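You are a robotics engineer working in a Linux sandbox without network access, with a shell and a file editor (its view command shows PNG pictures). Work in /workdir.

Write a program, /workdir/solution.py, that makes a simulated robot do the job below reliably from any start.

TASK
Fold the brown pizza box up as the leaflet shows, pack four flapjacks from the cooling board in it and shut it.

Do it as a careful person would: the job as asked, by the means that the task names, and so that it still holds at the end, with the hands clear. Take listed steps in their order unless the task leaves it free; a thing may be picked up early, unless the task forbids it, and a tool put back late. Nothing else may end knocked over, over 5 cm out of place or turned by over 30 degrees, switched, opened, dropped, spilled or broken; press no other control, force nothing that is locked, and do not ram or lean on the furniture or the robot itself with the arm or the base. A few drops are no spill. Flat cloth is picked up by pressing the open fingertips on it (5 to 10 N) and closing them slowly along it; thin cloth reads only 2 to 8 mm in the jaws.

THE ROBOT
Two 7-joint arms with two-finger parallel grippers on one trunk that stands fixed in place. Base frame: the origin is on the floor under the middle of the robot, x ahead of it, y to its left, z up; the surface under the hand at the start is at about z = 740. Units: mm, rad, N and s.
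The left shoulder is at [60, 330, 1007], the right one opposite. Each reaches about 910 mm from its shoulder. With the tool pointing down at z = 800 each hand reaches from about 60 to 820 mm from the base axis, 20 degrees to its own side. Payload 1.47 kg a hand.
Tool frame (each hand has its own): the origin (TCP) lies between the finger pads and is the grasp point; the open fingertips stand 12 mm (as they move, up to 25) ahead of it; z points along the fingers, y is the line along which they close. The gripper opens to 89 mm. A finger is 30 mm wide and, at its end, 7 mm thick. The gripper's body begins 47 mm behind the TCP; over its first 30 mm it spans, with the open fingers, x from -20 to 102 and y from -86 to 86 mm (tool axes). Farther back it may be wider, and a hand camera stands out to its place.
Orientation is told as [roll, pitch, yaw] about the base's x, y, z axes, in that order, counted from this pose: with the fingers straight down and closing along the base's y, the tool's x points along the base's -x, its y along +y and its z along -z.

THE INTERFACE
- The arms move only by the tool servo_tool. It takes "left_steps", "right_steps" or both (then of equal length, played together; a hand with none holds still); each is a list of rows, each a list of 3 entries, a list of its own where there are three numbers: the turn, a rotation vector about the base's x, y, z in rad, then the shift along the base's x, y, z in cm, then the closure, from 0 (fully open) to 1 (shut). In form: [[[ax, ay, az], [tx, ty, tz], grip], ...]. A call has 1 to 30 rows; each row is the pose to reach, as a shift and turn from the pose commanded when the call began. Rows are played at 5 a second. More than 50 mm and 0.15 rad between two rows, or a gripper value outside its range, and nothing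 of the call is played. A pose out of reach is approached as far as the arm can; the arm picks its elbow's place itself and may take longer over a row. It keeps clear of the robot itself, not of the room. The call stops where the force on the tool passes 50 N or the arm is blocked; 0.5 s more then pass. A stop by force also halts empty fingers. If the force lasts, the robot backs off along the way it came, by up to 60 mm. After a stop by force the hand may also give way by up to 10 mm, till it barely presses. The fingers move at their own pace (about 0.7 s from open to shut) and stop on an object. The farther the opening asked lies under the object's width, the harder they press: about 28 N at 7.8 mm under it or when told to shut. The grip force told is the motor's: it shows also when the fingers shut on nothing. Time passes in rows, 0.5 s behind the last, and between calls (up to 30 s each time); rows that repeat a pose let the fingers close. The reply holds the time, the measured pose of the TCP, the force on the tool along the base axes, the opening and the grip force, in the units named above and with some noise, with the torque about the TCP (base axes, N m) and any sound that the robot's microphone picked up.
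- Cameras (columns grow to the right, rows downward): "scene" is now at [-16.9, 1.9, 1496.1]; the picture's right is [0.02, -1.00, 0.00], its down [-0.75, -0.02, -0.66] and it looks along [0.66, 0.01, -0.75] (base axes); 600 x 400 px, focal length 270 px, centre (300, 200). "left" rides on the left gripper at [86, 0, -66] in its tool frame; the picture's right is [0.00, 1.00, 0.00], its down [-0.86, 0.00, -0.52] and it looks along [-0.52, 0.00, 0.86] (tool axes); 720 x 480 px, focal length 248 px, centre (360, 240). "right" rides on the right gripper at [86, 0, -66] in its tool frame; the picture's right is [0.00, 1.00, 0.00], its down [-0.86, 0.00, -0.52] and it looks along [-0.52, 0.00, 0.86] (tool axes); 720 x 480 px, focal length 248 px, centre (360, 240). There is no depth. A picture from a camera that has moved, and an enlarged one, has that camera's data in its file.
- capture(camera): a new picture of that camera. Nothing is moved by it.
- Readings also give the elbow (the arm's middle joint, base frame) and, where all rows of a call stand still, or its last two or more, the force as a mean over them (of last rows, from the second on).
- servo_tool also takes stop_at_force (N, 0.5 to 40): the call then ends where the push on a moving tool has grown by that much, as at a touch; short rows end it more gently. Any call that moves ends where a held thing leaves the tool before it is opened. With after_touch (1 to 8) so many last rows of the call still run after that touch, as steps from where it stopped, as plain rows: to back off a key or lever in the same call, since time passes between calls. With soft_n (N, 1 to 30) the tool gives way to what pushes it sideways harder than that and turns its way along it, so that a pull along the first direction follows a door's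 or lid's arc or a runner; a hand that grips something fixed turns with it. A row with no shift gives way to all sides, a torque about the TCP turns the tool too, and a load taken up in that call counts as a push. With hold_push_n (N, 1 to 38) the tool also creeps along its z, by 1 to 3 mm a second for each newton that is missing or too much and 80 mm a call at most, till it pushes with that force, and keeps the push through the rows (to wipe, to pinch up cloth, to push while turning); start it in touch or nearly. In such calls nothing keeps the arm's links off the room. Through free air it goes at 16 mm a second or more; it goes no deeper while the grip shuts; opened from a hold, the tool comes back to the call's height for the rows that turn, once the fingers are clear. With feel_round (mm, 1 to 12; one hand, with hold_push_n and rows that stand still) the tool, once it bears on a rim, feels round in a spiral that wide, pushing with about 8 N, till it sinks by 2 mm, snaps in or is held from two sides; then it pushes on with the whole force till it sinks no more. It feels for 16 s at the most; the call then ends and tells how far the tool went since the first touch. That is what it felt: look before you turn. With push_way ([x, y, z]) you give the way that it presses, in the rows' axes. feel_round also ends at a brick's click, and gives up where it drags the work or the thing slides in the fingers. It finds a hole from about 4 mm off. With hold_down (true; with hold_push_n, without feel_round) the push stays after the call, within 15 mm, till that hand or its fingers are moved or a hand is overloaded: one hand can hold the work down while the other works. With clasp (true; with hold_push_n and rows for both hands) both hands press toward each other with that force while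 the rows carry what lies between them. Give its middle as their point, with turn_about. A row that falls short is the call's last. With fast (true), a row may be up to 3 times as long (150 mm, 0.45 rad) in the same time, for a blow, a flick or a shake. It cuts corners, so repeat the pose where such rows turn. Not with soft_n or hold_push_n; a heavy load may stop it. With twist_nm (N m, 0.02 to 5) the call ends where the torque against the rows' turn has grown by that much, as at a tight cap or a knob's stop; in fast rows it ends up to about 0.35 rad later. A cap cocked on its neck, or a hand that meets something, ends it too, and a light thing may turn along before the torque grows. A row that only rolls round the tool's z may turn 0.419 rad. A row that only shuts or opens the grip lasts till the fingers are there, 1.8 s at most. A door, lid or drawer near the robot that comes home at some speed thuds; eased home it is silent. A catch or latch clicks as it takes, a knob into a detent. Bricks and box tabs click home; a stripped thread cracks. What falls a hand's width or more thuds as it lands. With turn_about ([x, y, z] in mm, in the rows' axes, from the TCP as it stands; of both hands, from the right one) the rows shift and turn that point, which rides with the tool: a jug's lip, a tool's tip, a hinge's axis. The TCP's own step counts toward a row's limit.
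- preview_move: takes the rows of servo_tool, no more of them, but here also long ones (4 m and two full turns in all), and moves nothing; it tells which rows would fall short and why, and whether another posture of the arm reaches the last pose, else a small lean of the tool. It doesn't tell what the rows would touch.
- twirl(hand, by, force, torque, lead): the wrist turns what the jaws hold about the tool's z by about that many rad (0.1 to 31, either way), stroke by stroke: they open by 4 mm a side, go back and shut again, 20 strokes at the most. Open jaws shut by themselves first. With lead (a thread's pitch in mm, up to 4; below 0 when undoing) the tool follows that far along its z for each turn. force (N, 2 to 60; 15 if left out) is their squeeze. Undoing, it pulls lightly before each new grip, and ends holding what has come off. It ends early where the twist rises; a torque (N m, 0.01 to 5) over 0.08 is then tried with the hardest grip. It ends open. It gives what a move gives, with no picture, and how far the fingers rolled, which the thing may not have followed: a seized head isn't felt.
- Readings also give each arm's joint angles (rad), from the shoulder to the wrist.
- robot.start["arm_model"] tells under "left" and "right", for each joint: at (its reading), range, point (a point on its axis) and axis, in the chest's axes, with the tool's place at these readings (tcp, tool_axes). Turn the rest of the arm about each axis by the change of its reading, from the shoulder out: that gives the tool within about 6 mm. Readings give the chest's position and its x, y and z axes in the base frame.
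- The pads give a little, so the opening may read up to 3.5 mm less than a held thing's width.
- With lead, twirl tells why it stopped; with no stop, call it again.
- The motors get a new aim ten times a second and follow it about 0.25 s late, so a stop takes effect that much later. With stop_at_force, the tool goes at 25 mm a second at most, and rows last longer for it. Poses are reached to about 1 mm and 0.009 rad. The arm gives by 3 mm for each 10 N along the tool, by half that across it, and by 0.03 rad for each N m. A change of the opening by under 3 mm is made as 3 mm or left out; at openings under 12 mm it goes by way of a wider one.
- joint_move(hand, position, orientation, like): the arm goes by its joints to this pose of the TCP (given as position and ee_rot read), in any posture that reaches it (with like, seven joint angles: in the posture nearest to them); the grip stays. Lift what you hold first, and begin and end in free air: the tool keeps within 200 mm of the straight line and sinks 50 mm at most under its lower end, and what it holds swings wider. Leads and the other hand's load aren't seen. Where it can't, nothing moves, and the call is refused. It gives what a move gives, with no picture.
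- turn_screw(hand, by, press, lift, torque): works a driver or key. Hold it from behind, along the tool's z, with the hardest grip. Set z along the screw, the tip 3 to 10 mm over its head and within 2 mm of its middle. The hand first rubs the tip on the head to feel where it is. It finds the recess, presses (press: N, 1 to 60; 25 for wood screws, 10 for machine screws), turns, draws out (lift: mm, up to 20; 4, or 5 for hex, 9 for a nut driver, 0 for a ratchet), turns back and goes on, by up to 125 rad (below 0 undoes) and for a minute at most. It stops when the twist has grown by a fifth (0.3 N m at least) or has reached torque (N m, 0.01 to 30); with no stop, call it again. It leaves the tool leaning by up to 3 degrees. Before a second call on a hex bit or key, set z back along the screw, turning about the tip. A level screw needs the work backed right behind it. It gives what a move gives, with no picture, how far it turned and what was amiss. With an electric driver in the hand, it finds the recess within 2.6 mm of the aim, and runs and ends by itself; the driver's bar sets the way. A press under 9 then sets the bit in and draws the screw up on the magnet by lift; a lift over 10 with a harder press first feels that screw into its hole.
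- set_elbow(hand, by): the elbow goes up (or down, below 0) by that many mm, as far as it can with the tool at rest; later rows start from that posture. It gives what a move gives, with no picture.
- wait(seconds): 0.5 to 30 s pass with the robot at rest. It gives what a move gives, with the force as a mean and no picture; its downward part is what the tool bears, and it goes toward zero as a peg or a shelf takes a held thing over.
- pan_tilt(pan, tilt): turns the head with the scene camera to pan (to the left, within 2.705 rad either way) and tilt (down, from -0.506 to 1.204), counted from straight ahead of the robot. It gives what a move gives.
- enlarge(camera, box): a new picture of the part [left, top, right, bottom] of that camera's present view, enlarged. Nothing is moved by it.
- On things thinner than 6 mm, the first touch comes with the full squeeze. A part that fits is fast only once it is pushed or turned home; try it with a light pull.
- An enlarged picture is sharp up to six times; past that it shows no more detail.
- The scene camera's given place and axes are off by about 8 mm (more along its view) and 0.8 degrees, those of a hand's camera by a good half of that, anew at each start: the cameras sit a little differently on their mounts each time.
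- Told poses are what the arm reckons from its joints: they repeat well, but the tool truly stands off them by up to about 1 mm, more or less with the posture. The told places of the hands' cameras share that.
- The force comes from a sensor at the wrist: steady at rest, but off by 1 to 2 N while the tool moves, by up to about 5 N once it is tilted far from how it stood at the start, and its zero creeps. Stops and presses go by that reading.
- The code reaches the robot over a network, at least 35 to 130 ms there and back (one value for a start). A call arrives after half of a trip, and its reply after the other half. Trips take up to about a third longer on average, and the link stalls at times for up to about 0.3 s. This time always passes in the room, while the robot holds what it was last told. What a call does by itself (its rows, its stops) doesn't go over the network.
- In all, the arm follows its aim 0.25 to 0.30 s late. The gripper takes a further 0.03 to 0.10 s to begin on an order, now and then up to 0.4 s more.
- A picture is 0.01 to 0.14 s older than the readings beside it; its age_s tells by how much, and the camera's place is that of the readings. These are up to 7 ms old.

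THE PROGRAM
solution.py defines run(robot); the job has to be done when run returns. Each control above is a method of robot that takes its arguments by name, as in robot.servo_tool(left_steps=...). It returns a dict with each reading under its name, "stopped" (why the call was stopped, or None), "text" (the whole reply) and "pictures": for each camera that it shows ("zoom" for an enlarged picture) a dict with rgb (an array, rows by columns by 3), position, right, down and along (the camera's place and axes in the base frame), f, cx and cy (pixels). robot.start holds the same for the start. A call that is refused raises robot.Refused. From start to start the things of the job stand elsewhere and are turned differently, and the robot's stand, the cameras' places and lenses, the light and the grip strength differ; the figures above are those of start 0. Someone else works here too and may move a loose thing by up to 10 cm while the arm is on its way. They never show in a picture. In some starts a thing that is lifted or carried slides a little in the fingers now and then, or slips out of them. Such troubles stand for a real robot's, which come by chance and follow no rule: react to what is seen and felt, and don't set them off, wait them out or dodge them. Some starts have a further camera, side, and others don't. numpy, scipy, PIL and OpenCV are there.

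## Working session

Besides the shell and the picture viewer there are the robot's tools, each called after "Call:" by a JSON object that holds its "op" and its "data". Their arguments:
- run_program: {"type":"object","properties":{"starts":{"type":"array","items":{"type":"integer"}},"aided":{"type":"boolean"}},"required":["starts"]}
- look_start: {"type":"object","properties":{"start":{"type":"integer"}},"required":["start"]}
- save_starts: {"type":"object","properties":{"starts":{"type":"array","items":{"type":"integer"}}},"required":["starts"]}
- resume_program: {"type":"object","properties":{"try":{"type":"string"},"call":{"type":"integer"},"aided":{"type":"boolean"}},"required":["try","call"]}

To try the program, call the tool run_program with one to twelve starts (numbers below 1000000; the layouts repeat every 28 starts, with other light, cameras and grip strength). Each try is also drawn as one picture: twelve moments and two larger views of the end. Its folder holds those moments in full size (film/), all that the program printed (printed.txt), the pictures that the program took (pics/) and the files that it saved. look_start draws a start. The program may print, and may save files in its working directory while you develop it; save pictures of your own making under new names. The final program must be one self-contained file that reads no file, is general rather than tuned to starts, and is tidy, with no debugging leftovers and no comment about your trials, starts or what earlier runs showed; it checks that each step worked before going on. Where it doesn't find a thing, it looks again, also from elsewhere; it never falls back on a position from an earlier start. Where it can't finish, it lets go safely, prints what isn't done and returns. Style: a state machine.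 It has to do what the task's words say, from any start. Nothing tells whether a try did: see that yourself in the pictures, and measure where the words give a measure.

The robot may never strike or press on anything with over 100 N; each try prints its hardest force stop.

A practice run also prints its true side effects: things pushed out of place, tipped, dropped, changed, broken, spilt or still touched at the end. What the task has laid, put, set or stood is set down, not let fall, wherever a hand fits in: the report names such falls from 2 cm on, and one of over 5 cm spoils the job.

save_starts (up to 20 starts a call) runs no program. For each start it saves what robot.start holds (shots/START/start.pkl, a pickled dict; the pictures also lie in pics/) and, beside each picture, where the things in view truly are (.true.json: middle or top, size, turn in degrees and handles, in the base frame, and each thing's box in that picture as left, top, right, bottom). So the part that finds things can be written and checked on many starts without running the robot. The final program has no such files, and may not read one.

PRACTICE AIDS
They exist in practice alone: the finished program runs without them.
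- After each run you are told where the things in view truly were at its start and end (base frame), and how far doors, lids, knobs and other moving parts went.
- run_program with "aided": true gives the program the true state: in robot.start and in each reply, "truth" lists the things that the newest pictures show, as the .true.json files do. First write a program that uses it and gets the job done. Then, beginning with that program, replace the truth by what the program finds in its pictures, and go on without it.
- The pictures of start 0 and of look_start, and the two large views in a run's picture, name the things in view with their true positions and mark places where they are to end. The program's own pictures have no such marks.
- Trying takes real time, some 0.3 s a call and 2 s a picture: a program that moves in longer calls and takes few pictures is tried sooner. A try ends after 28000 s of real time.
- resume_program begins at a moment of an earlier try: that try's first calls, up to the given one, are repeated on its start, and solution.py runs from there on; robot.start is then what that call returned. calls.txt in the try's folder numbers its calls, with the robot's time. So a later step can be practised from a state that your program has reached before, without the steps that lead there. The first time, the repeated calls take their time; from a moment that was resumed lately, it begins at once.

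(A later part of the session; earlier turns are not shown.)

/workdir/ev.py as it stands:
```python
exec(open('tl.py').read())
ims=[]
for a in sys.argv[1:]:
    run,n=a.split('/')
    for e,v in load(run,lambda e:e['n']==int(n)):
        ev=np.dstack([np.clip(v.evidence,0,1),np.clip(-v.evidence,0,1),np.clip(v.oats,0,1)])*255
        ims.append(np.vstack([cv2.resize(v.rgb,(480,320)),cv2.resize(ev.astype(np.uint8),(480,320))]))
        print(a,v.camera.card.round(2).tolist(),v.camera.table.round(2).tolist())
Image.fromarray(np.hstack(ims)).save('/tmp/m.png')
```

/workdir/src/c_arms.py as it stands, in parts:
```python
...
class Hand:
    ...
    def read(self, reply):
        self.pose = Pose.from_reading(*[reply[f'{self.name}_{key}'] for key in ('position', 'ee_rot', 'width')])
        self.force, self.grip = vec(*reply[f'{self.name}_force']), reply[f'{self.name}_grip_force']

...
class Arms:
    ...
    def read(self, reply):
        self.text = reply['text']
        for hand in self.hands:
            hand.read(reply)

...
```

Call:
{"op": "run_program", "data": {"starts": [8,19,2,17,3,6,12,24], "aided": true}}

```text
start 8: the program ran to its end; ended at 701 s after 392 calls; force stops 0; side effects: none; picture: runs/069_start8/film.png
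truly, at the start (base frame, mm): brown pizza box middle [567.0, -76.0, 741.0], turned 142.0 degrees; flapjack middle [707.0, 151.0, 759.0], turned -134.0 degrees; brown pizza box inside top [566.0, -78.0, 743.0], turned 142.0 degrees; flapjack middle [594.0, 255.0, 759.0], turned -136.0 degrees; flapjack middle [634.0, 185.0, 759.0], turned -126.0 degrees; flapjack middle [521.0, 289.0, 759.0], turned -130.0 degrees; cooling board middle [614.0, 220.0, 745.0], turned -132.0 degrees; brown pizza box right front ear middle [545.0, 69.0, 741.0], turned to -0.0 degrees (shut 90.0, open 0.0); brown pizza box right back ear middle [422.0, -92.0, 741.0], turned to 0.0 degrees (shut 90.0, open 0.0); brown pizza box right lid wing middle [370.0, -176.0, 741.0], turned to 0.0 degrees (shut 90.0, open 0.0); brown pizza box lid middle [447.0, -232.0, 741.0], turned to 0.0 degrees (shut 90.0, open 0.0); brown pizza box back wall middle [505.0, -156.0, 741.0], turned to -0.0 degrees (shut 90.0, open 0.0); brown pizza box right side middle [483.0, -12.0, 741.0], turned to -0.0 degrees (shut 90.0, open 0.0); brown pizza box lid flap middle [391.0, -304.0, 741.0], turned to 0.0 degrees (shut 90.0, open 0.0); brown pizza box inner wall middle [661.0, 47.0, 741.0], turned to 0.0 degrees (shut 90.0, open 0.0); brown pizza box wall top middle [645.0, 25.0, 741.0], turned to -0.0 degrees (shut 90.0, open 0.0)
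truly, at the end (base frame, mm): brown pizza box middle [501.0, -55.0, 741.0], turned 179.0 degrees; brown pizza box inside top [501.0, -56.0, 743.0], turned 179.0 degrees
truly, parts that move: brown pizza box right front ear turns from 90 (shut) to 0 (open) degrees: -0 at the start, -30.8 to 143.2 on the way, 89.6 at the end; brown pizza box right back ear turns from 90 (shut) to 0 (open) degrees: 0 at the start, -30.8 to 157.6 on the way, 90.6 at the end; brown pizza box right lid wing turns from 90 (shut) to 0 (open) degrees: 0 at the start, 0 to 162 on the way, 96.7 at the end; brown pizza box lid turns from 90 (shut) to 0 (open) degrees: 0 at the start, -2.4 to 93.2 on the way, 93.2 at the end; brown pizza box back wall turns from 90 (shut) to 0 (open) degrees: -0 at the start, -1.6 to 90.6 on the way, 87.6 at the end; brown pizza box right side turns from 90 (shut) to 0 (open) degrees: -0 at the start, -0 to 147.4 on the way, 89.4 at the end; brown pizza box lid flap turns from 90 (shut) to 0 (open) degrees: 0 at the start, 0 to 115.8 on the way, 86.5 at the end; brown pizza box inner wall turns from 90 (shut) to 0 (open) degrees: 0 at the start, 0 to 109.6 on the way, 98.5 at the end

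start 19: the program ran to its end; ended at 370 s after 226 calls; force stops 0; side effects: bake box is still touched; picture: runs/069_start19/film.png
truly, at the start (base frame, mm): brown pizza box middle [648.0, -78.0, 741.0], turned -168.0 degrees; flapjack middle [723.0, 179.0, 759.0], turned -88.0 degrees; brown pizza box inside top [648.0, -80.0, 743.0], turned -168.0 degrees; flapjack middle [648.0, 208.0, 759.0], turned -98.0 degrees; flapjack middle [801.0, 197.0, 759.0], turned -96.0 degrees; flapjack middle [569.0, 190.0, 759.0], turned -92.0 degrees; brown pizza box right side middle [544.0, -100.0, 741.0], turned to -0.0 degrees (shut 90.0, open 0.0); brown pizza box right back ear middle [565.0, -198.0, 741.0], turned to 0.0 degrees (shut 90.0, open 0.0); brown pizza box right front ear middle [523.0, 0.0, 741.0], turned to -0.0 degrees (shut 90.0, open 0.0); brown pizza box right lid wing middle [596.0, -293.0, 741.0], turned to 0.0 degrees (shut 90.0, open 0.0); brown pizza box back wall middle [669.0, -177.0, 741.0], turned to -0.0 degrees (shut 90.0, open 0.0); brown pizza box front wall middle [627.0, 20.0, 741.0], turned to -0.0 degrees (shut 90.0, open 0.0); brown pizza box inner wall middle [616.0, 74.0, 741.0], turned to 0.0 degrees (shut 90.0, open 0.0); cooling board middle [685.0, 194.0, 745.0], turned -94.0 degrees; brown pizza box wall top middle [621.0, 47.0, 741.0], turned to -0.0 degrees (shut 90.0, open 0.0); brown pizza box lid middle [688.0, -270.0, 741.0], turned to 0.0 degrees (shut 90.0, open 0.0)
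truly, at the end (base frame, mm): brown pizza box middle [508.0, -69.0, 741.0], turned -176.0 degrees; flapjack middle [723.0, 179.0, 759.0], turned -88.0 degrees; brown pizza box inside top [508.0, -71.0, 743.0], turned -176.0 degrees; flapjack middle [648.0, 208.0, 759.0], turned -98.0 degrees; flapjack middle [801.0, 197.0, 759.0], turned -96.0 degrees; flapjack middle [569.0, 190.0, 759.0], turned -92.0 degrees; brown pizza box front wall middle [501.0, 31.0, 742.0], turned to 0.1 degrees (shut 90.0, open 0.0); brown pizza box wall top middle [500.0, 59.0, 742.0], turned to -0.0 degrees (shut 90.0, open 0.0); brown pizza box left front ear middle [590.0, 38.0, 765.0], turned to -10.6 degrees (shut 90.0, open 0.0); brown pizza box left side middle [591.0, -64.0, 766.0], turned to 85.6 degrees (shut 90.0, open 0.0); brown pizza box inner wall middle [498.0, 86.0, 742.0], turned to 0.0 degrees (shut 90.0, open 0.0); brown pizza box right side middle [427.0, -74.0, 766.0], turned to 91.0 degrees (shut 90.0, open 0.0); brown pizza box right front ear middle [407.0, 24.0, 766.0], turned to -27.5 degrees (shut 90.0, open 0.0); brown pizza box right back ear middle [420.0, -172.0, 766.0], turned to -27.5 degrees (shut 90.0, open 0.0); brown pizza box back wall middle [514.0, -170.0, 742.0], turned to 0.0 degrees (shut 90.0, open 0.0); brown pizza box left back ear middle [602.0, -163.0, 765.0], turned to -10.6 degrees (shut 90.0, open 0.0)
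truly, parts that move: brown pizza box right side turns from 90 (shut) to 0 (open) degrees: -0 at the start, -0 to 152.5 on the way, 91 at the end; brown pizza box right back ear turns from 90 (shut) to 0 (open) degrees: 0 at the start, -51.6 to 0 on the way, -27.5 at the end; brown pizza box right front ear turns from 90 (shut) to 0 (open) degrees: -0 at the start, -51.7 to -0 on the way, -27.5 at the end; brown pizza box right lid wing turns from 90 (shut) to 0 (open) degrees: 0 at the start, 0 to 0 on the way, 0 at the end; brown pizza box back wall turns from 90 (shut) to 0 (open) degrees: -0 at the start, -0 to -0 on the way, 0 at the end; brown pizza box front wall turns from 90 (shut) to 0 (open) degrees: -0 at the start, -0 to 0.1 on the way, 0.1 at the end; brown pizza box inner wall turns from 90 (shut) to 0 (open) degrees: 0 at the start, 0 to 0.1 on the way, 0 at the end; brown pizza box wall top turns from 90 (shut) to 0 (open) degrees: -0 at the start, -0.1 to -0 on the way, -0 at the end

start 2: the program ran to its end; ended at 658 s after 364 calls; force stops 0; side effects: none; picture: runs/069_start2/film.png
truly, at the start (base frame, mm): brown pizza box middle [482.0, -66.0, 741.0], turned -179.0 degrees; flapjack middle [516.0, 267.0, 759.0], turned 104.0 degrees; brown pizza box inside top [482.0, -67.0, 743.0], turned -179.0 degrees; flapjack middle [596.0, 254.0, 759.0], turned 94.0 degrees; flapjack middle [443.0, 232.0, 759.0], turned 97.0 degrees; flapjack middle [669.0, 289.0, 759.0], turned 101.0 degrees; brown pizza box back wall middle [483.0, -166.0, 741.0], turned to -0.0 degrees (shut 90.0, open 0.0); brown pizza box right side middle [376.0, -67.0, 741.0], turned to -0.0 degrees (shut 90.0, open 0.0); brown pizza box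 right back ear middle [377.0, -167.0, 741.0], turned to 0.0 degrees (shut 90.0, open 0.0); brown pizza box front wall middle [481.0, 35.0, 741.0], turned to -0.0 degrees (shut 90.0, open 0.0); brown pizza box left side middle [587.0, -65.0, 741.0], turned to -0.0 degrees (shut 90.0, open 0.0); brown pizza box left back ear middle [588.0, -165.0, 741.0], turned to 0.0 degrees (shut 90.0, open 0.0); brown pizza box right front ear middle [375.0, 36.0, 741.0], turned to -0.0 degrees (shut 90.0, open 0.0); brown pizza box lid middle [484.0, -262.0, 741.0], turned to 0.0 degrees (shut 90.0, open 0.0); brown pizza box wall top middle [481.0, 63.0, 741.0], turned to -0.0 degrees (shut 90.0, open 0.0); brown pizza box right lid wing middle [388.0, -266.0, 741.0], turned to 0.0 degrees (shut 90.0, open 0.0)
truly, at the end (base frame, mm): brown pizza box middle [518.0, -62.0, 741.0], turned -179.0 degrees; brown pizza box inside top [518.0, -63.0, 743.0], turned -179.0 degrees; cooling board middle [557.0, 260.0, 745.0], turned 98.0 degrees; brown pizza box right back ear middle [465.0, -136.0, 766.0], turned to 90.3 degrees (shut 90.0, open 0.0)
truly, parts that move: brown pizza box back wall turns from 90 (shut) to 0 (open) degrees: -0 at the start, -1.4 to 90.5 on the way, 87.6 at the end; brown pizza box right side turns from 90 (shut) to 0 (open) degrees: -0 at the start, -0 to 147.9 on the way, 89.5 at the end; brown pizza box right back ear turns from 90 (shut) to 0 (open) degrees: 0 at the start, -33.1 to 155.7 on the way, 90.3 at the end; brown pizza box front wall turns from 90 (shut) to 0 (open) degrees: -0 at the start, -0 to 92.1 on the way, 89.4 at the end; brown pizza box left side turns from 90 (shut) to 0 (open) degrees: -0 at the start, -0 to 144.6 on the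 way, 89.6 at the end; brown pizza box left back ear turns from 90 (shut) to 0 (open) degrees: 0 at the start, -23.6 to 161.4 on the way, 91.1 at the end; brown pizza box right front ear turns from 90 (shut) to 0 (open) degrees: -0 at the start, -33.2 to 143.6 on the way, 89.6 at the end; brown pizza box lid turns from 90 (shut) to 0 (open) degrees: 0 at the start, -3.7 to 93.9 on the way, 93.9 at the end

start 17: the program ran to its end; ended at 485 s after 341 calls; force stops 0; side effects: bake box is still touched; picture: runs/069_start17/film.png
truly, at the start (base frame, mm): brown pizza box middle [653.0, -151.0, 741.0], turned 6.0 degrees; flapjack middle [612.0, 266.0, 759.0], turned -100.0 degrees; brown pizza box inside top [653.0, -149.0, 743.0], turned 6.0 degrees; flapjack middle [763.0, 233.0, 759.0], turned -96.0 degrees; flapjack middle [692.0, 273.0, 759.0], turned -106.0 degrees; flapjack middle [843.0, 240.0, 759.0], turned -104.0 degrees; brown pizza box left side middle [548.0, -161.0, 741.0], turned to -0.0 degrees (shut 90.0, open 0.0); brown pizza box left back ear middle [538.0, -62.0, 741.0], turned to 0.0 degrees (shut 90.0, open 0.0); brown pizza box left front ear middle [558.0, -263.0, 741.0], turned to -0.0 degrees (shut 90.0, open 0.0); brown pizza box left lid wing middle [538.0, 38.0, 741.0], turned to 0.0 degrees (shut 90.0, open 0.0); brown pizza box back wall middle [643.0, -50.0, 741.0], turned to -0.0 degrees (shut 90.0, open 0.0); brown pizza box front wall middle [663.0, -251.0, 741.0], turned to -0.0 degrees (shut 90.0, open 0.0); brown pizza box lid middle [633.0, 45.0, 741.0], turned to 0.0 degrees (shut 90.0, open 0.0); brown pizza box wall top middle [666.0, -278.0, 741.0], turned to -0.0 degrees (shut 90.0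, open 0.0); brown pizza box inner wall middle [669.0, -305.0, 741.0], turned to 0.0 degrees (shut 90.0, open 0.0); brown pizza box lid flap middle [624.0, 135.0, 741.0], turned to 0.0 degrees (shut 90.0, open 0.0)
truly, at the end (base frame, mm): brown pizza box middle [562.0, -86.0, 741.0], turned -179.0 degrees; flapjack middle [612.0, 266.0, 759.0], turned -100.0 degrees; brown pizza box inside top [562.0, -87.0, 743.0], turned -179.0 degrees; flapjack middle [763.0, 233.0, 759.0], turned -96.0 degrees; flapjack middle [692.0, 273.0, 759.0], turned -106.0 degrees; flapjack middle [843.0, 240.0, 759.0], turned -104.0 degrees; brown pizza box front wall middle [559.0, 15.0, 742.0], turned to 0.1 degrees (shut 90.0, open 0.0); brown pizza box wall top middle [559.0, 43.0, 742.0], turned to -0.0 degrees (shut 90.0, open 0.0); brown pizza box left front ear middle [649.0, 18.0, 765.0], turned to -11.8 degrees (shut 90.0, open 0.0); brown pizza box left side middle [645.0, -84.0, 766.0], turned to 86.0 degrees (shut 90.0, open 0.0); brown pizza box inner wall middle [558.0, 70.0, 742.0], turned to 0.0 degrees (shut 90.0, open 0.0); brown pizza box right side middle [481.0, -87.0, 766.0], turned to 91.1 degrees (shut 90.0, open 0.0); brown pizza box right front ear middle [465.0, 11.0, 766.0], turned to -27.6 degrees (shut 90.0, open 0.0); brown pizza box right back ear middle [470.0, -185.0, 766.0], turned to -27.6 degrees (shut 90.0, open 0.0); brown pizza box back wall middle [564.0, -186.0, 741.0], turned to 0.0 degrees (shut 90.0, open 0.0); brown pizza box left back ear middle [653.0, -183.0, 765.0], turned to -11.8 degrees (shut 90.0, open 0.0)
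truly, parts that move: brown pizza box left side turns from 90 (shut) to 0 (open) degrees: -0 at the start, -0 to 146.1 on the way, 86 at the end; brown pizza box left back ear turns from 90 (shut) to 0 (open) degrees: 0 at the start, -27.7 to 0.2 on the way, -11.8 at the end; brown pizza box left front ear turns from 90 (shut) to 0 (open) degrees: -0 at the start, -27.7 to 0.1 on the way, -11.8 at the end; brown pizza box left lid wing turns from 90 (shut) to 0 (open) degrees: 0 at the start, -0.2 to 0.1 on the way, 0 at the end; brown pizza box back wall turns from 90 (shut) to 0 (open) degrees: -0 at the start, -0 to 0.2 on the way, 0 at the end; brown pizza box front wall turns from 90 (shut) to 0 (open) degrees: -0 at the start, -0 to 0.1 on the way, 0.1 at the end; brown pizza box lid turns from 90 (shut) to 0 (open) degrees: 0 at the start, -0.6 to 0 on the way, -0 at the end; brown pizza box wall top turns from 90 (shut) to 0 (open) degrees: -0 at the start, -0.1 to -0 on the way, -0 at the end

start 3: the program ran to its end; ended at 416 s after 217 calls; force stops 0; side effects: bake box is still touched; picture: runs/069_start3/film.png
truly, at the start (base frame, mm): brown pizza box middle [539.0, -63.0, 741.0], turned 169.0 degrees; flapjack middle [728.0, 210.0, 759.0], turned -92.0 degrees; brown pizza box inside top [539.0, -65.0, 743.0], turned 169.0 degrees; flapjack middle [882.0, 217.0, 759.0], turned -89.0 degrees; flapjack middle [652.0, 183.0, 759.0], turned -85.0 degrees; flapjack middle [806.0, 189.0, 759.0], turned -82.0 degrees; brown pizza box right back ear middle [417.0, -142.0, 741.0], turned to 0.0 degrees (shut 90.0, open 0.0); brown pizza box right side middle [435.0, -43.0, 741.0], turned to -0.0 degrees (shut 90.0, open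 0.0); brown pizza box back wall middle [520.0, -162.0, 741.0], turned to -0.0 degrees (shut 90.0, open 0.0); brown pizza box right lid wing middle [408.0, -241.0, 741.0], turned to 0.0 degrees (shut 90.0, open 0.0); brown pizza box lid middle [503.0, -256.0, 741.0], turned to -0.0 degrees (shut 90.0, open 0.0); brown pizza box right front ear middle [455.0, 57.0, 741.0], turned to -0.0 degrees (shut 90.0, open 0.0); brown pizza box left back ear middle [624.0, -181.0, 741.0], turned to 0.0 degrees (shut 90.0, open 0.0); brown pizza box front wall middle [558.0, 36.0, 741.0], turned to -0.0 degrees (shut 90.0, open 0.0); brown pizza box left side middle [643.0, -83.0, 741.0], turned to -0.0 degrees (shut 90.0, open 0.0); brown pizza box wall top middle [563.0, 63.0, 741.0], turned to -0.0 degrees (shut 90.0, open 0.0)
truly, at the end (base frame, mm): brown pizza box middle [515.0, -82.0, 741.0], turned 179.0 degrees; flapjack middle [728.0, 210.0, 759.0], turned -92.0 degrees; brown pizza box inside top [515.0, -83.0, 743.0], turned 179.0 degrees; flapjack middle [882.0, 217.0, 759.0], turned -89.0 degrees; flapjack middle [652.0, 183.0, 759.0], turned -85.0 degrees; flapjack middle [806.0, 189.0, 759.0], turned -82.0 degrees; brown pizza box right back ear middle [456.0, -154.0, 769.0], turned to 90.2 degrees (shut 90.0, open 0.0); brown pizza box back wall middle [514.0, -182.0, 741.0], turned to 0.0 degrees (shut 90.0, open 0.0); brown pizza box left back ear middle [575.0, -156.0, 771.0], turned to 88.7 degrees (shut 90.0, open 0.0); brown pizza box right side middle [431.0, -80.0, 765.0], turned to 83.1 degrees (shut 90.0, open 0.0); brown pizza box left side middle [603.0, -83.0, 765.0], turned to 75.4 degrees (shut 90.0, open 0.0); brown pizza box left front ear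 middle [575.0, -7.0, 772.0], turned to 86.2 degrees (shut 90.0, open 0.0); brown pizza box right front ear middle [461.0, -6.0, 769.0], turned to 85.9 degrees (shut 90.0, open 0.0); brown pizza box front wall middle [516.0, 19.0, 742.0], turned to 0.0 degrees (shut 90.0, open 0.0); brown pizza box wall top middle [517.0, 47.0, 742.0], turned to -0.0 degrees (shut 90.0, open 0.0); brown pizza box lid middle [512.0, -278.0, 742.0], turned to -0.0 degrees (shut 90.0, open 0.0)
truly, parts that move: brown pizza box right back ear turns from 90 (shut) to 0 (open) degrees: 0 at the start, -36.4 to 159 on the way, 90.2 at the end; brown pizza box right side turns from 90 (shut) to 0 (open) degrees: -0 at the start, -0 to 148.7 on the way, 83.1 at the end; brown pizza box back wall turns from 90 (shut) to 0 (open) degrees: -0 at the start, -0 to -0 on the way, 0 at the end; brown pizza box right lid wing turns from 90 (shut) to 0 (open) degrees: 0 at the start, 0 to 0 on the way, 0 at the end; brown pizza box lid turns from 90 (shut) to 0 (open) degrees: -0 at the start, -0 to -0 on the way, -0 at the end; brown pizza box right front ear turns from 90 (shut) to 0 (open) degrees: -0 at the start, -36.5 to 145.5 on the way, 85.9 at the end; brown pizza box left back ear turns from 90 (shut) to 0 (open) degrees: 0 at the start, -27.9 to 161.6 on the way, 88.7 at the end; brown pizza box front wall turns from 90 (shut) to 0 (open) degrees: -0 at the start, -0 to 0.1 on the way, 0 at the end

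start 6: the program ran to its end; ended at 415 s after 217 calls; force stops 0; side effects: bake box is still touched; picture: runs/069_start6/film.png
truly, at the start (base frame, mm): brown pizza box middle [524.0, -147.0, 741.0], turned -168.0 degrees; flapjack middle [707.0, 121.0, 759.0], turned -85.0 degrees; brown pizza box inside top [524.0, -149.0, 743.0], turned -168.0 degrees; flapjack middle [553.0, 125.0, 759.0], turned -89.0 degrees; flapjack middle [630.0, 147.0, 759.0], turned -95.0 degrees; flapjack middle [784.0, 143.0, 759.0], turned -93.0 degrees; brown pizza box right side middle [421.0, -168.0, 741.0], turned to -0.0 degrees (shut 90.0, open 0.0); brown pizza box right front ear middle [400.0, -68.0, 741.0], turned to -0.0 degrees (shut 90.0, open 0.0); brown pizza box right back ear middle [441.0, -266.0, 741.0], turned to 0.0 degrees (shut 90.0, open 0.0); brown pizza box front wall middle [504.0, -48.0, 741.0], turned to -0.0 degrees (shut 90.0, open 0.0); brown pizza box wall top middle [498.0, -21.0, 741.0], turned to -0.0 degrees (shut 90.0, open 0.0); brown pizza box back wall middle [544.0, -246.0, 741.0], turned to -0.0 degrees (shut 90.0, open 0.0); brown pizza box inner wall middle [493.0, 5.0, 741.0], turned to 0.0 degrees (shut 90.0, open 0.0); brown pizza box left side middle [628.0, -126.0, 741.0], turned to -0.0 degrees (shut 90.0, open 0.0); brown pizza box left front ear middle [607.0, -25.0, 741.0], turned to -0.0 degrees (shut 90.0, open 0.0); brown pizza box right lid wing middle [471.0, -361.0, 741.0], turned to 0.0 degrees (shut 90.0, open 0.0)
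truly, at the end (base frame, mm): brown pizza box middle [523.0, -139.0, 741.0], turned -176.0 degrees; flapjack middle [707.0, 121.0, 759.0], turned -85.0 degrees; brown pizza box inside top [523.0, -141.0, 743.0], turned -176.0 degrees; flapjack middle [553.0, 125.0, 759.0], turned -89.0 degrees; flapjack middle [630.0, 147.0, 759.0], turned -95.0 degrees; flapjack middle [784.0, 143.0, 759.0], turned -93.0 degrees; brown pizza box back wall middle [530.0, -240.0, 741.0], turned to 0.0 degrees (shut 90.0, open 0.0); brown pizza box right back ear middle [470.0, -216.0, 769.0], turned to 90.8 degrees (shut 90.0, open 0.0); brown pizza box left back ear middle [587.0, -208.0, 770.0], turned to 90.0 degrees (shut 90.0, open 0.0); brown pizza box right side middle [438.0, -145.0, 765.0], turned to 82.0 degrees (shut 90.0, open 0.0); brown pizza box left side middle [608.0, -133.0, 765.0], turned to 79.8 degrees (shut 90.0, open 0.0); brown pizza box left front ear middle [575.0, -61.0, 770.0], turned to 87.4 degrees (shut 90.0, open 0.0); brown pizza box right front ear middle [462.0, -68.0, 769.0], turned to 85.2 degrees (shut 90.0, open 0.0); brown pizza box front wall middle [516.0, -39.0, 742.0], turned to 0.0 degrees (shut 90.0, open 0.0); brown pizza box wall top middle [514.0, -11.0, 742.0], turned to -0.1 degrees (shut 90.0, open 0.0); brown pizza box lid middle [536.0, -335.0, 741.0], turned to -0.0 degrees (shut 90.0, open 0.0)
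truly, parts that move: brown pizza box right side turns from 90 (shut) to 0 (open) degrees: -0 at the start, -0 to 146.3 on the way, 82 at the end; brown pizza box right front ear turns from 90 (shut) to 0 (open) degrees: -0 at the start, -27.9 to 144 on the way, 85.2 at the end; brown pizza box right back ear turns from 90 (shut) to 0 (open) degrees: 0 at the start, -27.9 to 160.7 on the way, 90.8 at the end; brown pizza box front wall turns from 90 (shut) to 0 (open) degrees: -0 at the start, -0 to 0.1 on the way, 0 at the end; brown pizza box wall top turns from 90 (shut) to 0 (open) degrees: -0 at the start, -0.1 to -0 on the way, -0.1 at the end; brown pizza box back wall turns from 90 (shut) to 0 (open) degrees: -0 at the start, -0 to -0 on the way, 0 at the end; brown pizza box inner wall turns from 90 (shut) to 0 (open) degrees: 0 at the start, 0 to 0.1 on the way, 0 at the end; brown pizza box left side turns from 90 (shut) to 0 (open) degrees: -0 at the start, -0 to 146.8 on the way, 79.8 at the end

start 12: the program ran to its end; ended at 452 s after 265 calls; force stops 0; side effects: bake box is still touched; picture: runs/069_start12/film.png
truly, at the start (base frame, mm): brown pizza box middle [549.0, -170.0, 741.0], turned 101.0 degrees; flapjack middle [576.0, 151.0, 759.0], turned 177.0 degrees; brown pizza box inside top [547.0, -170.0, 743.0], turned 101.0 degrees; flapjack middle [560.0, 383.0, 759.0], turned -179.0 degrees; flapjack middle [581.0, 305.0, 759.0], turned 174.0 degrees; flapjack middle [554.0, 229.0, 759.0], turned -176.0 degrees; brown pizza box right back ear middle [430.0, -86.0, 741.0], turned to 0.0 degrees (shut 90.0, open 0.0); brown pizza box right lid wing middle [335.0, -115.0, 741.0], turned to 0.0 degrees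 (shut 90.0, open 0.0); brown pizza box back wall middle [450.0, -190.0, 741.0], turned to -0.0 degrees (shut 90.0, open 0.0); brown pizza box lid middle [357.0, -208.0, 741.0], turned to -0.0 degrees (shut 90.0, open 0.0); brown pizza box right side middle [528.0, -66.0, 741.0], turned to -0.0 degrees (shut 90.0, open 0.0); brown pizza box lid flap middle [267.0, -226.0, 741.0], turned to -0.0 degrees (shut 90.0, open 0.0); cooling board middle [568.0, 268.0, 745.0], turned 178.0 degrees; brown pizza box left lid wing middle [372.0, -302.0, 741.0], turned to 0.0 degrees (shut 90.0, open 0.0); brown pizza box left back ear middle [471.0, -293.0, 741.0], turned to 0.0 degrees (shut 90.0, open 0.0); brown pizza box right front ear middle [629.0, -46.0, 741.0], turned to -0.0 degrees (shut 90.0, open 0.0)
truly, at the end (base frame, mm): brown pizza box middle [512.0, -104.0, 741.0], turned -180.0 degrees; flapjack middle [576.0, 151.0, 759.0], turned 177.0 degrees; brown pizza box inside top [512.0, -105.0, 743.0], turned -180.0 degrees; flapjack middle [560.0, 383.0, 759.0], turned -179.0 degrees; flapjack middle [581.0, 305.0, 759.0], turned 174.0 degrees; flapjack middle [554.0, 229.0, 759.0], turned -176.0 degrees; brown pizza box right back ear middle [455.0, -176.0, 769.0], turned to 92.3 degrees (shut 90.0, open 0.0); brown pizza box back wall middle [513.0, -204.0, 741.0], turned to 0.0 degrees (shut 90.0, open 0.0); brown pizza box left back ear middle [575.0, -176.0, 772.0], turned to 91.1 degrees (shut 90.0, open 0.0); brown pizza box right side middle [428.0, -104.0, 765.0], turned to 82.0 degrees (shut 90.0, open 0.0); brown pizza box left side middle [601.0, -103.0, 765.0], turned to 73.2 degrees (shut 90.0, open 0.0); brown pizza box left front ear middle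 [572.0, -27.0, 773.0], turned to 84.8 degrees (shut 90.0, open 0.0); brown pizza box right front ear middle [456.0, -28.0, 769.0], turned to 84.5 degrees (shut 90.0, open 0.0); brown pizza box front wall middle [512.0, -3.0, 742.0], turned to 0.0 degrees (shut 90.0, open 0.0); brown pizza box wall top middle [512.0, 24.0, 742.0], turned to -0.0 degrees (shut 90.0, open 0.0); brown pizza box lid middle [514.0, -300.0, 741.0], turned to -0.0 degrees (shut 90.0, open 0.0)
truly, parts that move: brown pizza box right back ear turns from 90 (shut) to 0 (open) degrees: 0 at the start, -25 to 158.9 on the way, 92.3 at the end; brown pizza box right lid wing turns from 90 (shut) to 0 (open) degrees: 0 at the start, 0 to 0 on the way, 0 at the end; brown pizza box back wall turns from 90 (shut) to 0 (open) degrees: -0 at the start, -0 to -0 on the way, 0 at the end; brown pizza box lid turns from 90 (shut) to 0 (open) degrees: -0 at the start, -0 to -0 on the way, -0 at the end; brown pizza box right side turns from 90 (shut) to 0 (open) degrees: -0 at the start, -0 to 145.1 on the way, 82 at the end; brown pizza box lid flap turns from 90 (shut) to 0 (open) degrees: -0 at the start, -0 to -0 on the way, 0 at the end; brown pizza box left lid wing turns from 90 (shut) to 0 (open) degrees: 0 at the start, 0 to 0 on the way, 0 at the end; brown pizza box left back ear turns from 90 (shut) to 0 (open) degrees: 0 at the start, -27.9 to 159.6 on the way, 91.1 at the end

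start 24: the program ran to its end; ended at 809 s after 458 calls; force stops 0; side effects: flapjack is still touched; flapjack was dropped, not set down; flapjack was let fall 13 cm into its place; picture: runs/069_start24/film.png
truly, at the start (base frame, mm): brown pizza box middle [541.0, -69.0, 741.0], turned 168.0 degrees; flapjack middle [830.0, 349.0, 759.0], turned -75.0 degrees; brown pizza box inside top [540.0, -71.0, 743.0], turned 168.0 degrees; flapjack middle [763.0, 305.0, 759.0], turned -68.0 degrees; flapjack middle [615.0, 262.0, 759.0], turned -71.0 degrees; flapjack middle [682.0, 306.0, 759.0], turned -78.0 degrees; brown pizza box right back ear middle [417.0, -145.0, 741.0], turned to 0.0 degrees (shut 90.0, open 0.0); brown pizza box right side middle [437.0, -47.0, 741.0], turned to -0.0 degrees (shut 90.0, open 0.0); brown pizza box back wall middle [520.0, -168.0, 741.0], turned to -0.0 degrees (shut 90.0, open 0.0); brown pizza box right lid wing middle [406.0, -244.0, 741.0], turned to 0.0 degrees (shut 90.0, open 0.0); brown pizza box lid middle [500.0, -261.0, 741.0], turned to 0.0 degrees (shut 90.0, open 0.0); brown pizza box right front ear middle [459.0, 53.0, 741.0], turned to -0.0 degrees (shut 90.0, open 0.0); brown pizza box front wall middle [562.0, 29.0, 741.0], turned to -0.0 degrees (shut 90.0, open 0.0); brown pizza box left back ear middle [623.0, -189.0, 741.0], turned to 0.0 degrees (shut 90.0, open 0.0); brown pizza box left side middle [644.0, -92.0, 741.0], turned to -0.0 degrees (shut 90.0, open 0.0); brown pizza box wall top middle [568.0, 56.0, 741.0], turned to -0.0 degrees (shut 90.0, open 0.0)
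truly, at the end (base frame, mm): brown pizza box middle [518.0, -68.0, 741.0], turned 179.0 degrees; flapjack middle [554.0, -100.0, 752.0], turned 0.0 degrees; brown pizza box inside top [518.0, -70.0, 743.0], turned 179.0 degrees; flapjack middle [488.0, -101.0, 752.0], turned -90.0 degrees; flapjack middle [549.0, -40.0, 752.0], turned -90.0 degrees; flapjack middle [489.0, 69.0, 788.0], turned -90.0 degrees; brown pizza box wall top middle [519.0, 6.0, 790.0], turned to 85.9 degrees (shut 90.0, open 0.0); brown pizza box right front ear middle [467.0, 6.0, 766.0], turned to 89.6 degrees (shut 90.0, open 0.0); brown pizza box front wall middle [519.0, 9.0, 766.0], turned to 89.4 degrees (shut 90.0, open 0.0); brown pizza box inner wall middle [519.0, 2.0, 766.0], turned to 93.2 degrees (shut 90.0, open 0.0); brown pizza box left front ear middle [572.0, 5.0, 766.0], turned to 89.6 degrees (shut 90.0, open 0.0); brown pizza box right side middle [437.0, -67.0, 766.0], turned to 89.1 degrees (shut 90.0, open 0.0); brown pizza box left side middle [600.0, -69.0, 766.0], turned to 89.1 degrees (shut 90.0, open 0.0); brown pizza box right back ear middle [463.0, -139.0, 766.0], turned to 92.7 degrees (shut 90.0, open 0.0); brown pizza box left back ear middle [573.0, -140.0, 766.0], turned to 93.1 degrees (shut 90.0, open 0.0); brown pizza box back wall middle [518.0, -163.0, 757.0], turned to 40.1 degrees (shut 90.0, open 0.0)
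truly, parts that move: brown pizza box right back ear turns from 90 (shut) to 0 (open) degrees: 0 at the start, -27.9 to 159.9 on the way, 92.7 at the end; brown pizza box right side turns from 90 (shut) to 0 (open) degrees: -0 at the start, -0 to 146.5 on the way, 89.1 at the end; brown pizza box back wall turns from 90 (shut) to 0 (open) degrees: -0 at the start, -1.3 to 40.2 on the way, 40.1 at the end; brown pizza box right lid wing turns from 90 (shut) to 0 (open) degrees: 0 at the start, 0 to 166.6 on the way, 99.5 at the end; brown pizza box lid turns from 90 (shut) to 0 (open) degrees: 0 at the start, -1.4 to 23.3 on the way, 8.2 at the end; brown pizza box right front ear turns from 90 (shut) to 0 (open) degrees: -0 at the start, -27.9 to 143.9 on the way, 89.6 at the end; brown pizza box front wall turns from 90 (shut) to 0 (open) degrees: -0 at the start, -0 to 92.2 on the way, 89.4 at the end; brown pizza box left back ear turns from 90 (shut) to 0 (open) degrees: 0 at the start, -27.9 to 160.5 on the way, 93.1 at the end
```

```bash
cd /workdir; for s in 19 17 3 6 12; do echo "=== $s"; grep -E "While|check|review|raise_front|!" runs/069_start$s/log.txt | cut -c1-170 | tail -12; done
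```

```text
=== 19
#93 check far side 106/85.9
#116 check near side 12/86.9
While folding the sides up: the near side stands at only 12 degrees.
#129 t=188 recover:review (515 -82 182.1) err (0.5 0.2 0.1) tilt 0 nside 0/87 fbear -15/-11 ffear -15/-11
#152 check near side 25/89.4
While folding the sides up: the near side stands at only 25 degrees.
#165 t=256 recover:review (511 -76 182.7) err (0.4 0.2 -0.3) tilt 0 nside 0/89 nbear -15/-21 fbear -15/-11 nfear -15/-21 ffear -15/-11
#188 check near side 24/89.4
While folding the sides up: the near side stands at only 24 degrees.
#201 t=324 recover:review (507 -69 183.6) err (0.5 -0.1 -0.4) tilt 0 nside 0/89 nbear -15/-21 fbear -15/-11 nfear -15/-21 ffear -15/-11
#224 check near side 61/91.0
While folding the sides up: the near side stands at only 61 degrees.
=== 17
#208 check far side 106/86.3
#231 check near side 61/84.4
While folding the sides up: the near side stands at only 61 degrees.
#244 t=296 recover:review (566 -94 179.2) err (-0.4 0.2 0.2) tilt 0 nside 0/84 nbear -15/-6 fbear -15/-12 nfear -15/-6 ffear -15/-12
#267 check near side 61/89.4
While folding the sides up: the near side stands at only 61 degrees.
#280 t=368 recover:review (563 -89 180.3) err (-0.4 -0.4 0.3) tilt 0 nside 0/89 nbear -15/-21 fbear -15/-12 nfear -15/-21 ffear -15/-12
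#303 check near side 61/91.1
While folding the sides up: the near side stands at only 61 degrees.
#316 t=438 recover:review (559 -85 181.3) err (-0.7 -0.1 0.3) tilt 0 nside 0/91 nbear -15/-28 fbear -15/-12 nfear -15/-28 ffear -15/-12
#339 check near side 61/91.1
While folding the sides up: the near side stands at only 61 degrees.
=== 3
#100 check far back ear 90/94.0 near back ear 88/92.5
#119 check far front ear 50/85.0 near front ear 61/83.4
While folding the ears in: the far front ear stands at only 50 degrees.
#132 t=236 recover:review (515 -78 178.9) err (0.3 -1.1 -0.1) tilt 0 nfear 86/83
#151 check far front ear 56/86.2 near front ear 61/85.9
While folding the ears in: the far front ear stands at only 56 degrees.
#164 t=302 recover:review (515 -80 178.9) err (0.4 -1.2 -0.1) tilt 0 fside 83/80
#183 check far front ear 50/86.2 near front ear 65/85.9
While folding the ears in: the far front ear stands at only 50 degrees.
#196 t=371 recover:review (515 -83 178.8) err (1.2 -0.8 -0.2) tilt 0 fbear 92/89 fside 83/76
#215 check far front ear 50/86.2 near front ear 62/85.9
While folding the ears in: the far front ear stands at only 50 degrees.
=== 6
#100 check far back ear 87/93.3 near back ear 88/93.6
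#119 check far front ear 54/86.0 near front ear 109/82.8
While folding the ears in: the far front ear stands at only 54 degrees.
#132 t=236 recover:review (522 -136 183.4) err (0.1 -0.7 0.4) tilt 0 nfear 109/83
#151 check far front ear 51/87.4 near front ear 67/85.2
While folding the ears in: the far front ear stands at only 51 degrees.
#164 t=302 recover:review (522 -138 183.4) err (0.3 -0.2 -0.6) tilt 0 ffear 91/87 nfear 91/85
#183 check far front ear 51/87.4 near front ear 63/85.2
While folding the ears in: the far front ear stands at only 51 degrees.
#196 t=370 recover:review (522 -140 183.6) err (-0.2 -0.8 -0.4) tilt 0 ffear 90/87 nfear 92/85
#215 check far front ear 50/87.4 near front ear 62/85.2
While folding the ears in: the far front ear stands at only 50 degrees.
=== 12
#148 check far back ear 88/92.9 near back ear 88/92.4
#167 check far front ear 48/84.7 near front ear 63/82.2
While folding the ears in: the far front ear stands at only 48 degrees.
#180 t=274 recover:review (514 -101 179.6) err (1.7 -0.2 -0.4) tilt 0 fside 83/79 nfear 87/82
#199 check far front ear 49/84.8 near front ear 64/84.0
While folding the ears in: the far front ear stands at only 49 degrees.
#212 t=341 recover:review (513 -103 179.8) err (1.2 -0.6 -0.2) tilt 0 fside 83/72 nfear 88/84
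#231 check far front ear 48/84.8 near front ear 66/84.5
While folding the ears in: the far front ear stands at only 48 degrees.
#244 t=407 recover:review (512 -104 180.0) err (-0.0 -0.4 0.0) tilt 0 fside 83/73
#263 check far front ear 48/84.8 near front ear 63/84.5
While folding the ears in: the far front ear stands at only 48 degrees.
```

```bash
cd /workdir && sed -n '/== pack/,$p' runs/069_start24/log.txt | cut -c1-200 | head -90
```

```text
== pack 253 t=480
#256 t=485 look_into_tray:locate (516 -67 179.3) err (0.5 -0.1 0.3) tilt 0 wtop 90/86 iwall 90/93
  cover 0.15 true []
  #259 jacks (-2 1 -2) (-2 3 0) (1 4 72) (-2 4 0) of 4
  #262 jacks (0 -2 1) (2 -2 -2) (3 -2 0) of 4
  #264 jacks (0 -2 1) (2 -2 4) of 4
#271 t=511   leg to 179 [106 152]/[106 153] (515 -67 179.1) err (-1.2 0.0 0.1) tilt 0 wtop 90/86 iwall 90/93
#279 t=525 look_into_tray:locate (519 -67 179.7) err (0.8 0.5 0.7) tilt 0 wtop 90/86 iwall 90/93
  cover 1.04 true [(array([-35.,  32.,  12.]), 0, 0)]
  #282 jacks (1 -3 1) (1 -2 0) (2 -2 0) of 4
  #285 jacks (-0 -2 1) (0 -0 1) (-1 0 0) of 4
  #287 jacks (-1 -2 0) (0 -0 -1) (-1 0 0) of 4
#294 t=549   leg to 180 [ 90 161]/[ 89 159] (517 -67 179.7) err (-0.7 0.6 0.7) tilt 0 wtop 90/86 iwall 90/93
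#302 t=562 look_into_tray:locate (519 -67 179.7) err (0.6 0.6 0.7) tilt 0 wtop 90/86 iwall 90/93
  cover 1.97 true [(array([-36.,  32.,  12.]), 0, 0), (array([30., 34., 12.]), -90, 0)]
  #305 jacks (0 0 2) of 4
  #307 jacks (0 1 1) of 4
#314 t=580   leg to 180 [110 163]/[108 159] (517 -68 179.6) err (-0.8 0.4 0.6) tilt 0 wtop 90/86 iwall 90/93
#322 t=593 look_into_tray:locate (519 -67 179.7) err (0.6 0.7 0.7) tilt 0 wtop 90/86 iwall 90/93
  cover 2.83 true [(array([-36.,  32.,  12.]), 0, 0), (array([30., 34., 12.]), -90, 0), (array([-30., -27.,  12.]), -90, 0)]
  #325 jacks (0 0 -0) of 4
  #327 jacks (0 1 0) of 4
   ! 331 staged/pack/pick stopped in row 3 (left hand): the held thing left the tool; the commanded pose is now the measured one
While packing the four flapjacks: stopped in row 3 (left hand): the held thing left the tool.
== recover 332 t=608
#343 t=627 recover:review (518 -67 179.7) err (-0.1 1.0 0.7) tilt 0 wtop 90/86 nwing 96/100 iwall 90/93
== pack: 344 t=630
#347 t=635 look_into_tray:locate (518 -68 179.7) err (0.4 0.2 0.7) tilt 0 wtop 90/86 iwall 90/93
  cover 2.86 true [(array([-36.,  32.,  12.]), 0, 0), (array([30., 33., 12.]), -90, 0), (array([-30., -28.,  12.]), -90, 0)]
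  #350 jacks (-2 2 2) of 4
  #353 jacks (0 1 -0) of 4
  #355 jacks (-0 2 0) of 4
#362 t=658   leg to 180 [100 158]/[ 99 158] (517 -68 179.5) err (-0.7 0.3 0.5) tilt 0 wtop 90/86 iwall 90/93
While packing the four flapjacks: the flapjack has slipped out.
== recover: 363 t=659
#374 t=681 recover:review (518 -67 179.6) err (-0.2 0.8 0.6) tilt 0 wtop 90/86 nwing 96/100 iwall 90/93
== pack:: 375 t=683
#378 t=689 look_into_tray:locate (519 -67 179.8) err (0.7 0.7 0.8) tilt 0 wtop 90/86 iwall 90/93
  cover 2.79 true [(array([-35.,  33.,  12.]), 0, 0), (array([31., 34., 12.]), -90, 0), (array([-30., -27.,  12.]), -90, 0)]
  #381 jacks (-8 -2 1) of 4
  #384 jacks (-1 3 1) of 4
  #386 jacks (0 4 -1) of 4
  #391 jacks (0 -1 0) of 4
  #393 jacks (0 -1 -1) of 4
#400 t=722   leg to 180 [ 90 162]/[ 90 157] (517 -67 179.7) err (-0.7 0.6 0.7) tilt 0 wtop 90/86 iwall 90/93
While packing the four flapjacks: the flapjack has slipped out.
== recover:: 401 t=723
   ! 404 recover/clear_hands/park heard: thud
#412 t=743 recover:review (518 -67 179.6) err (-0.1 0.9 0.6) tilt 0 wtop 90/86 nwing 96/100 iwall 90/93
== pack::: 413 t=745
#416 t=751 look_into_tray:locate (519 -67 179.8) err (0.7 0.5 0.8) tilt 0 wtop 90/86 iwall 90/93
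  cover 2.84 true [(array([-35.,  32.,  12.]), 0, 0), (array([31., 34., 12.]), -90, 0), (array([-30., -28.,  12.]), -90, 0)]
  #419 jacks (-9 -2 -2) of 4
  #422 jacks (-2 3 -2) of 4
  #424 jacks (-1 4 0) of 4
  #429 jacks (0 0 0) of 4
  #431 jacks (0 -0 -1) of 4
  #438 jacks (0 -0 1) of 4
  #440 jacks (0 -1 0) of 4
  #447 jacks (0 -1 0) of 4
  #449 jacks (1 -1 1) of 4
#456 t=808   leg to 180 [ 99 156]/[ 96 156] (517 -67 179.7) err (-0.7 0.6 0.7) tilt 0 wtop 90/86 iwall 90/93
While packing the four flapjacks: the flapjack has slipped out.
== recover::: 457 t=809
Traceback (most recent call last):
  File "solution.py", line 1676, in run
    job.run()
    ~~~~~~~^^
  File "solution.py", line 931, in run
    state = steps[state]()
  File "solution.py", line 1650, in staged
    if job.troubles > MAX_TROUBLES: raise SystemExit
                                    ^^^^^^^^^^^^^^^^
SystemExit

#458 t=809 end (519 -67 179.8) err (0.7 0.5 0.8) tilt 0 wtop 90/86 iwall 90/93
{'flap': 69.3, 'near wing': 99.5, 'lid': 8.2, 'far wing': 96.5, 'back wall': 40.1, 'far back ear': 93.1, 'near back ear': 92.7, 'far side': 89.1, 'near side': 89.1, 'front wall': 89.4, 'wall top': 85.
```

```bash
cd /workdir && ls -ld --time-style=full-iso runs/069_start*/film.png runs/069_start*/log.txt | awk '{print $7,$9}' | cut -c1-8,19-; python3 - <<'P'
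s=open('ev.py').read().replace("np.clip(v.oats,0,1)","v.floor*1.0")
open('ev.py','w').write(s)
P
python3 ev.py 069_start19/116 069_start17/231 069_start3/119
```

```text
00:00:00 runs/069_start12/film.png
22:24:58 runs/069_start12/log.txt
00:00:00 runs/069_start17/film.png
22:26:22 runs/069_start17/log.txt
00:00:00 runs/069_start19/film.png
22:22:14 runs/069_start19/log.txt
00:00:00 runs/069_start2/film.png
22:31:17 runs/069_start2/log.txt
00:00:00 runs/069_start24/film.png
22:33:32 runs/069_start24/log.txt
00:00:00 runs/069_start3/film.png
22:23:09 runs/069_start3/log.txt
00:00:00 runs/069_start6/film.png
22:23:15 runs/069_start6/log.txt
00:00:00 runs/069_start8/film.png
22:32:09 runs/069_start8/log.txt
069_start19/116 [0.07999999821186066, -0.2199999988079071] [-0.25999999046325684, -0.1599999964237213]
069_start17/231 [0.07000000029802322, -0.20000000298023224] [-0.27000001072883606, -0.12999999523162842]
069_start3/119 [0.17000000178813934, -0.3199999928474426] [-0.20000000298023224, -0.23999999463558197]
```

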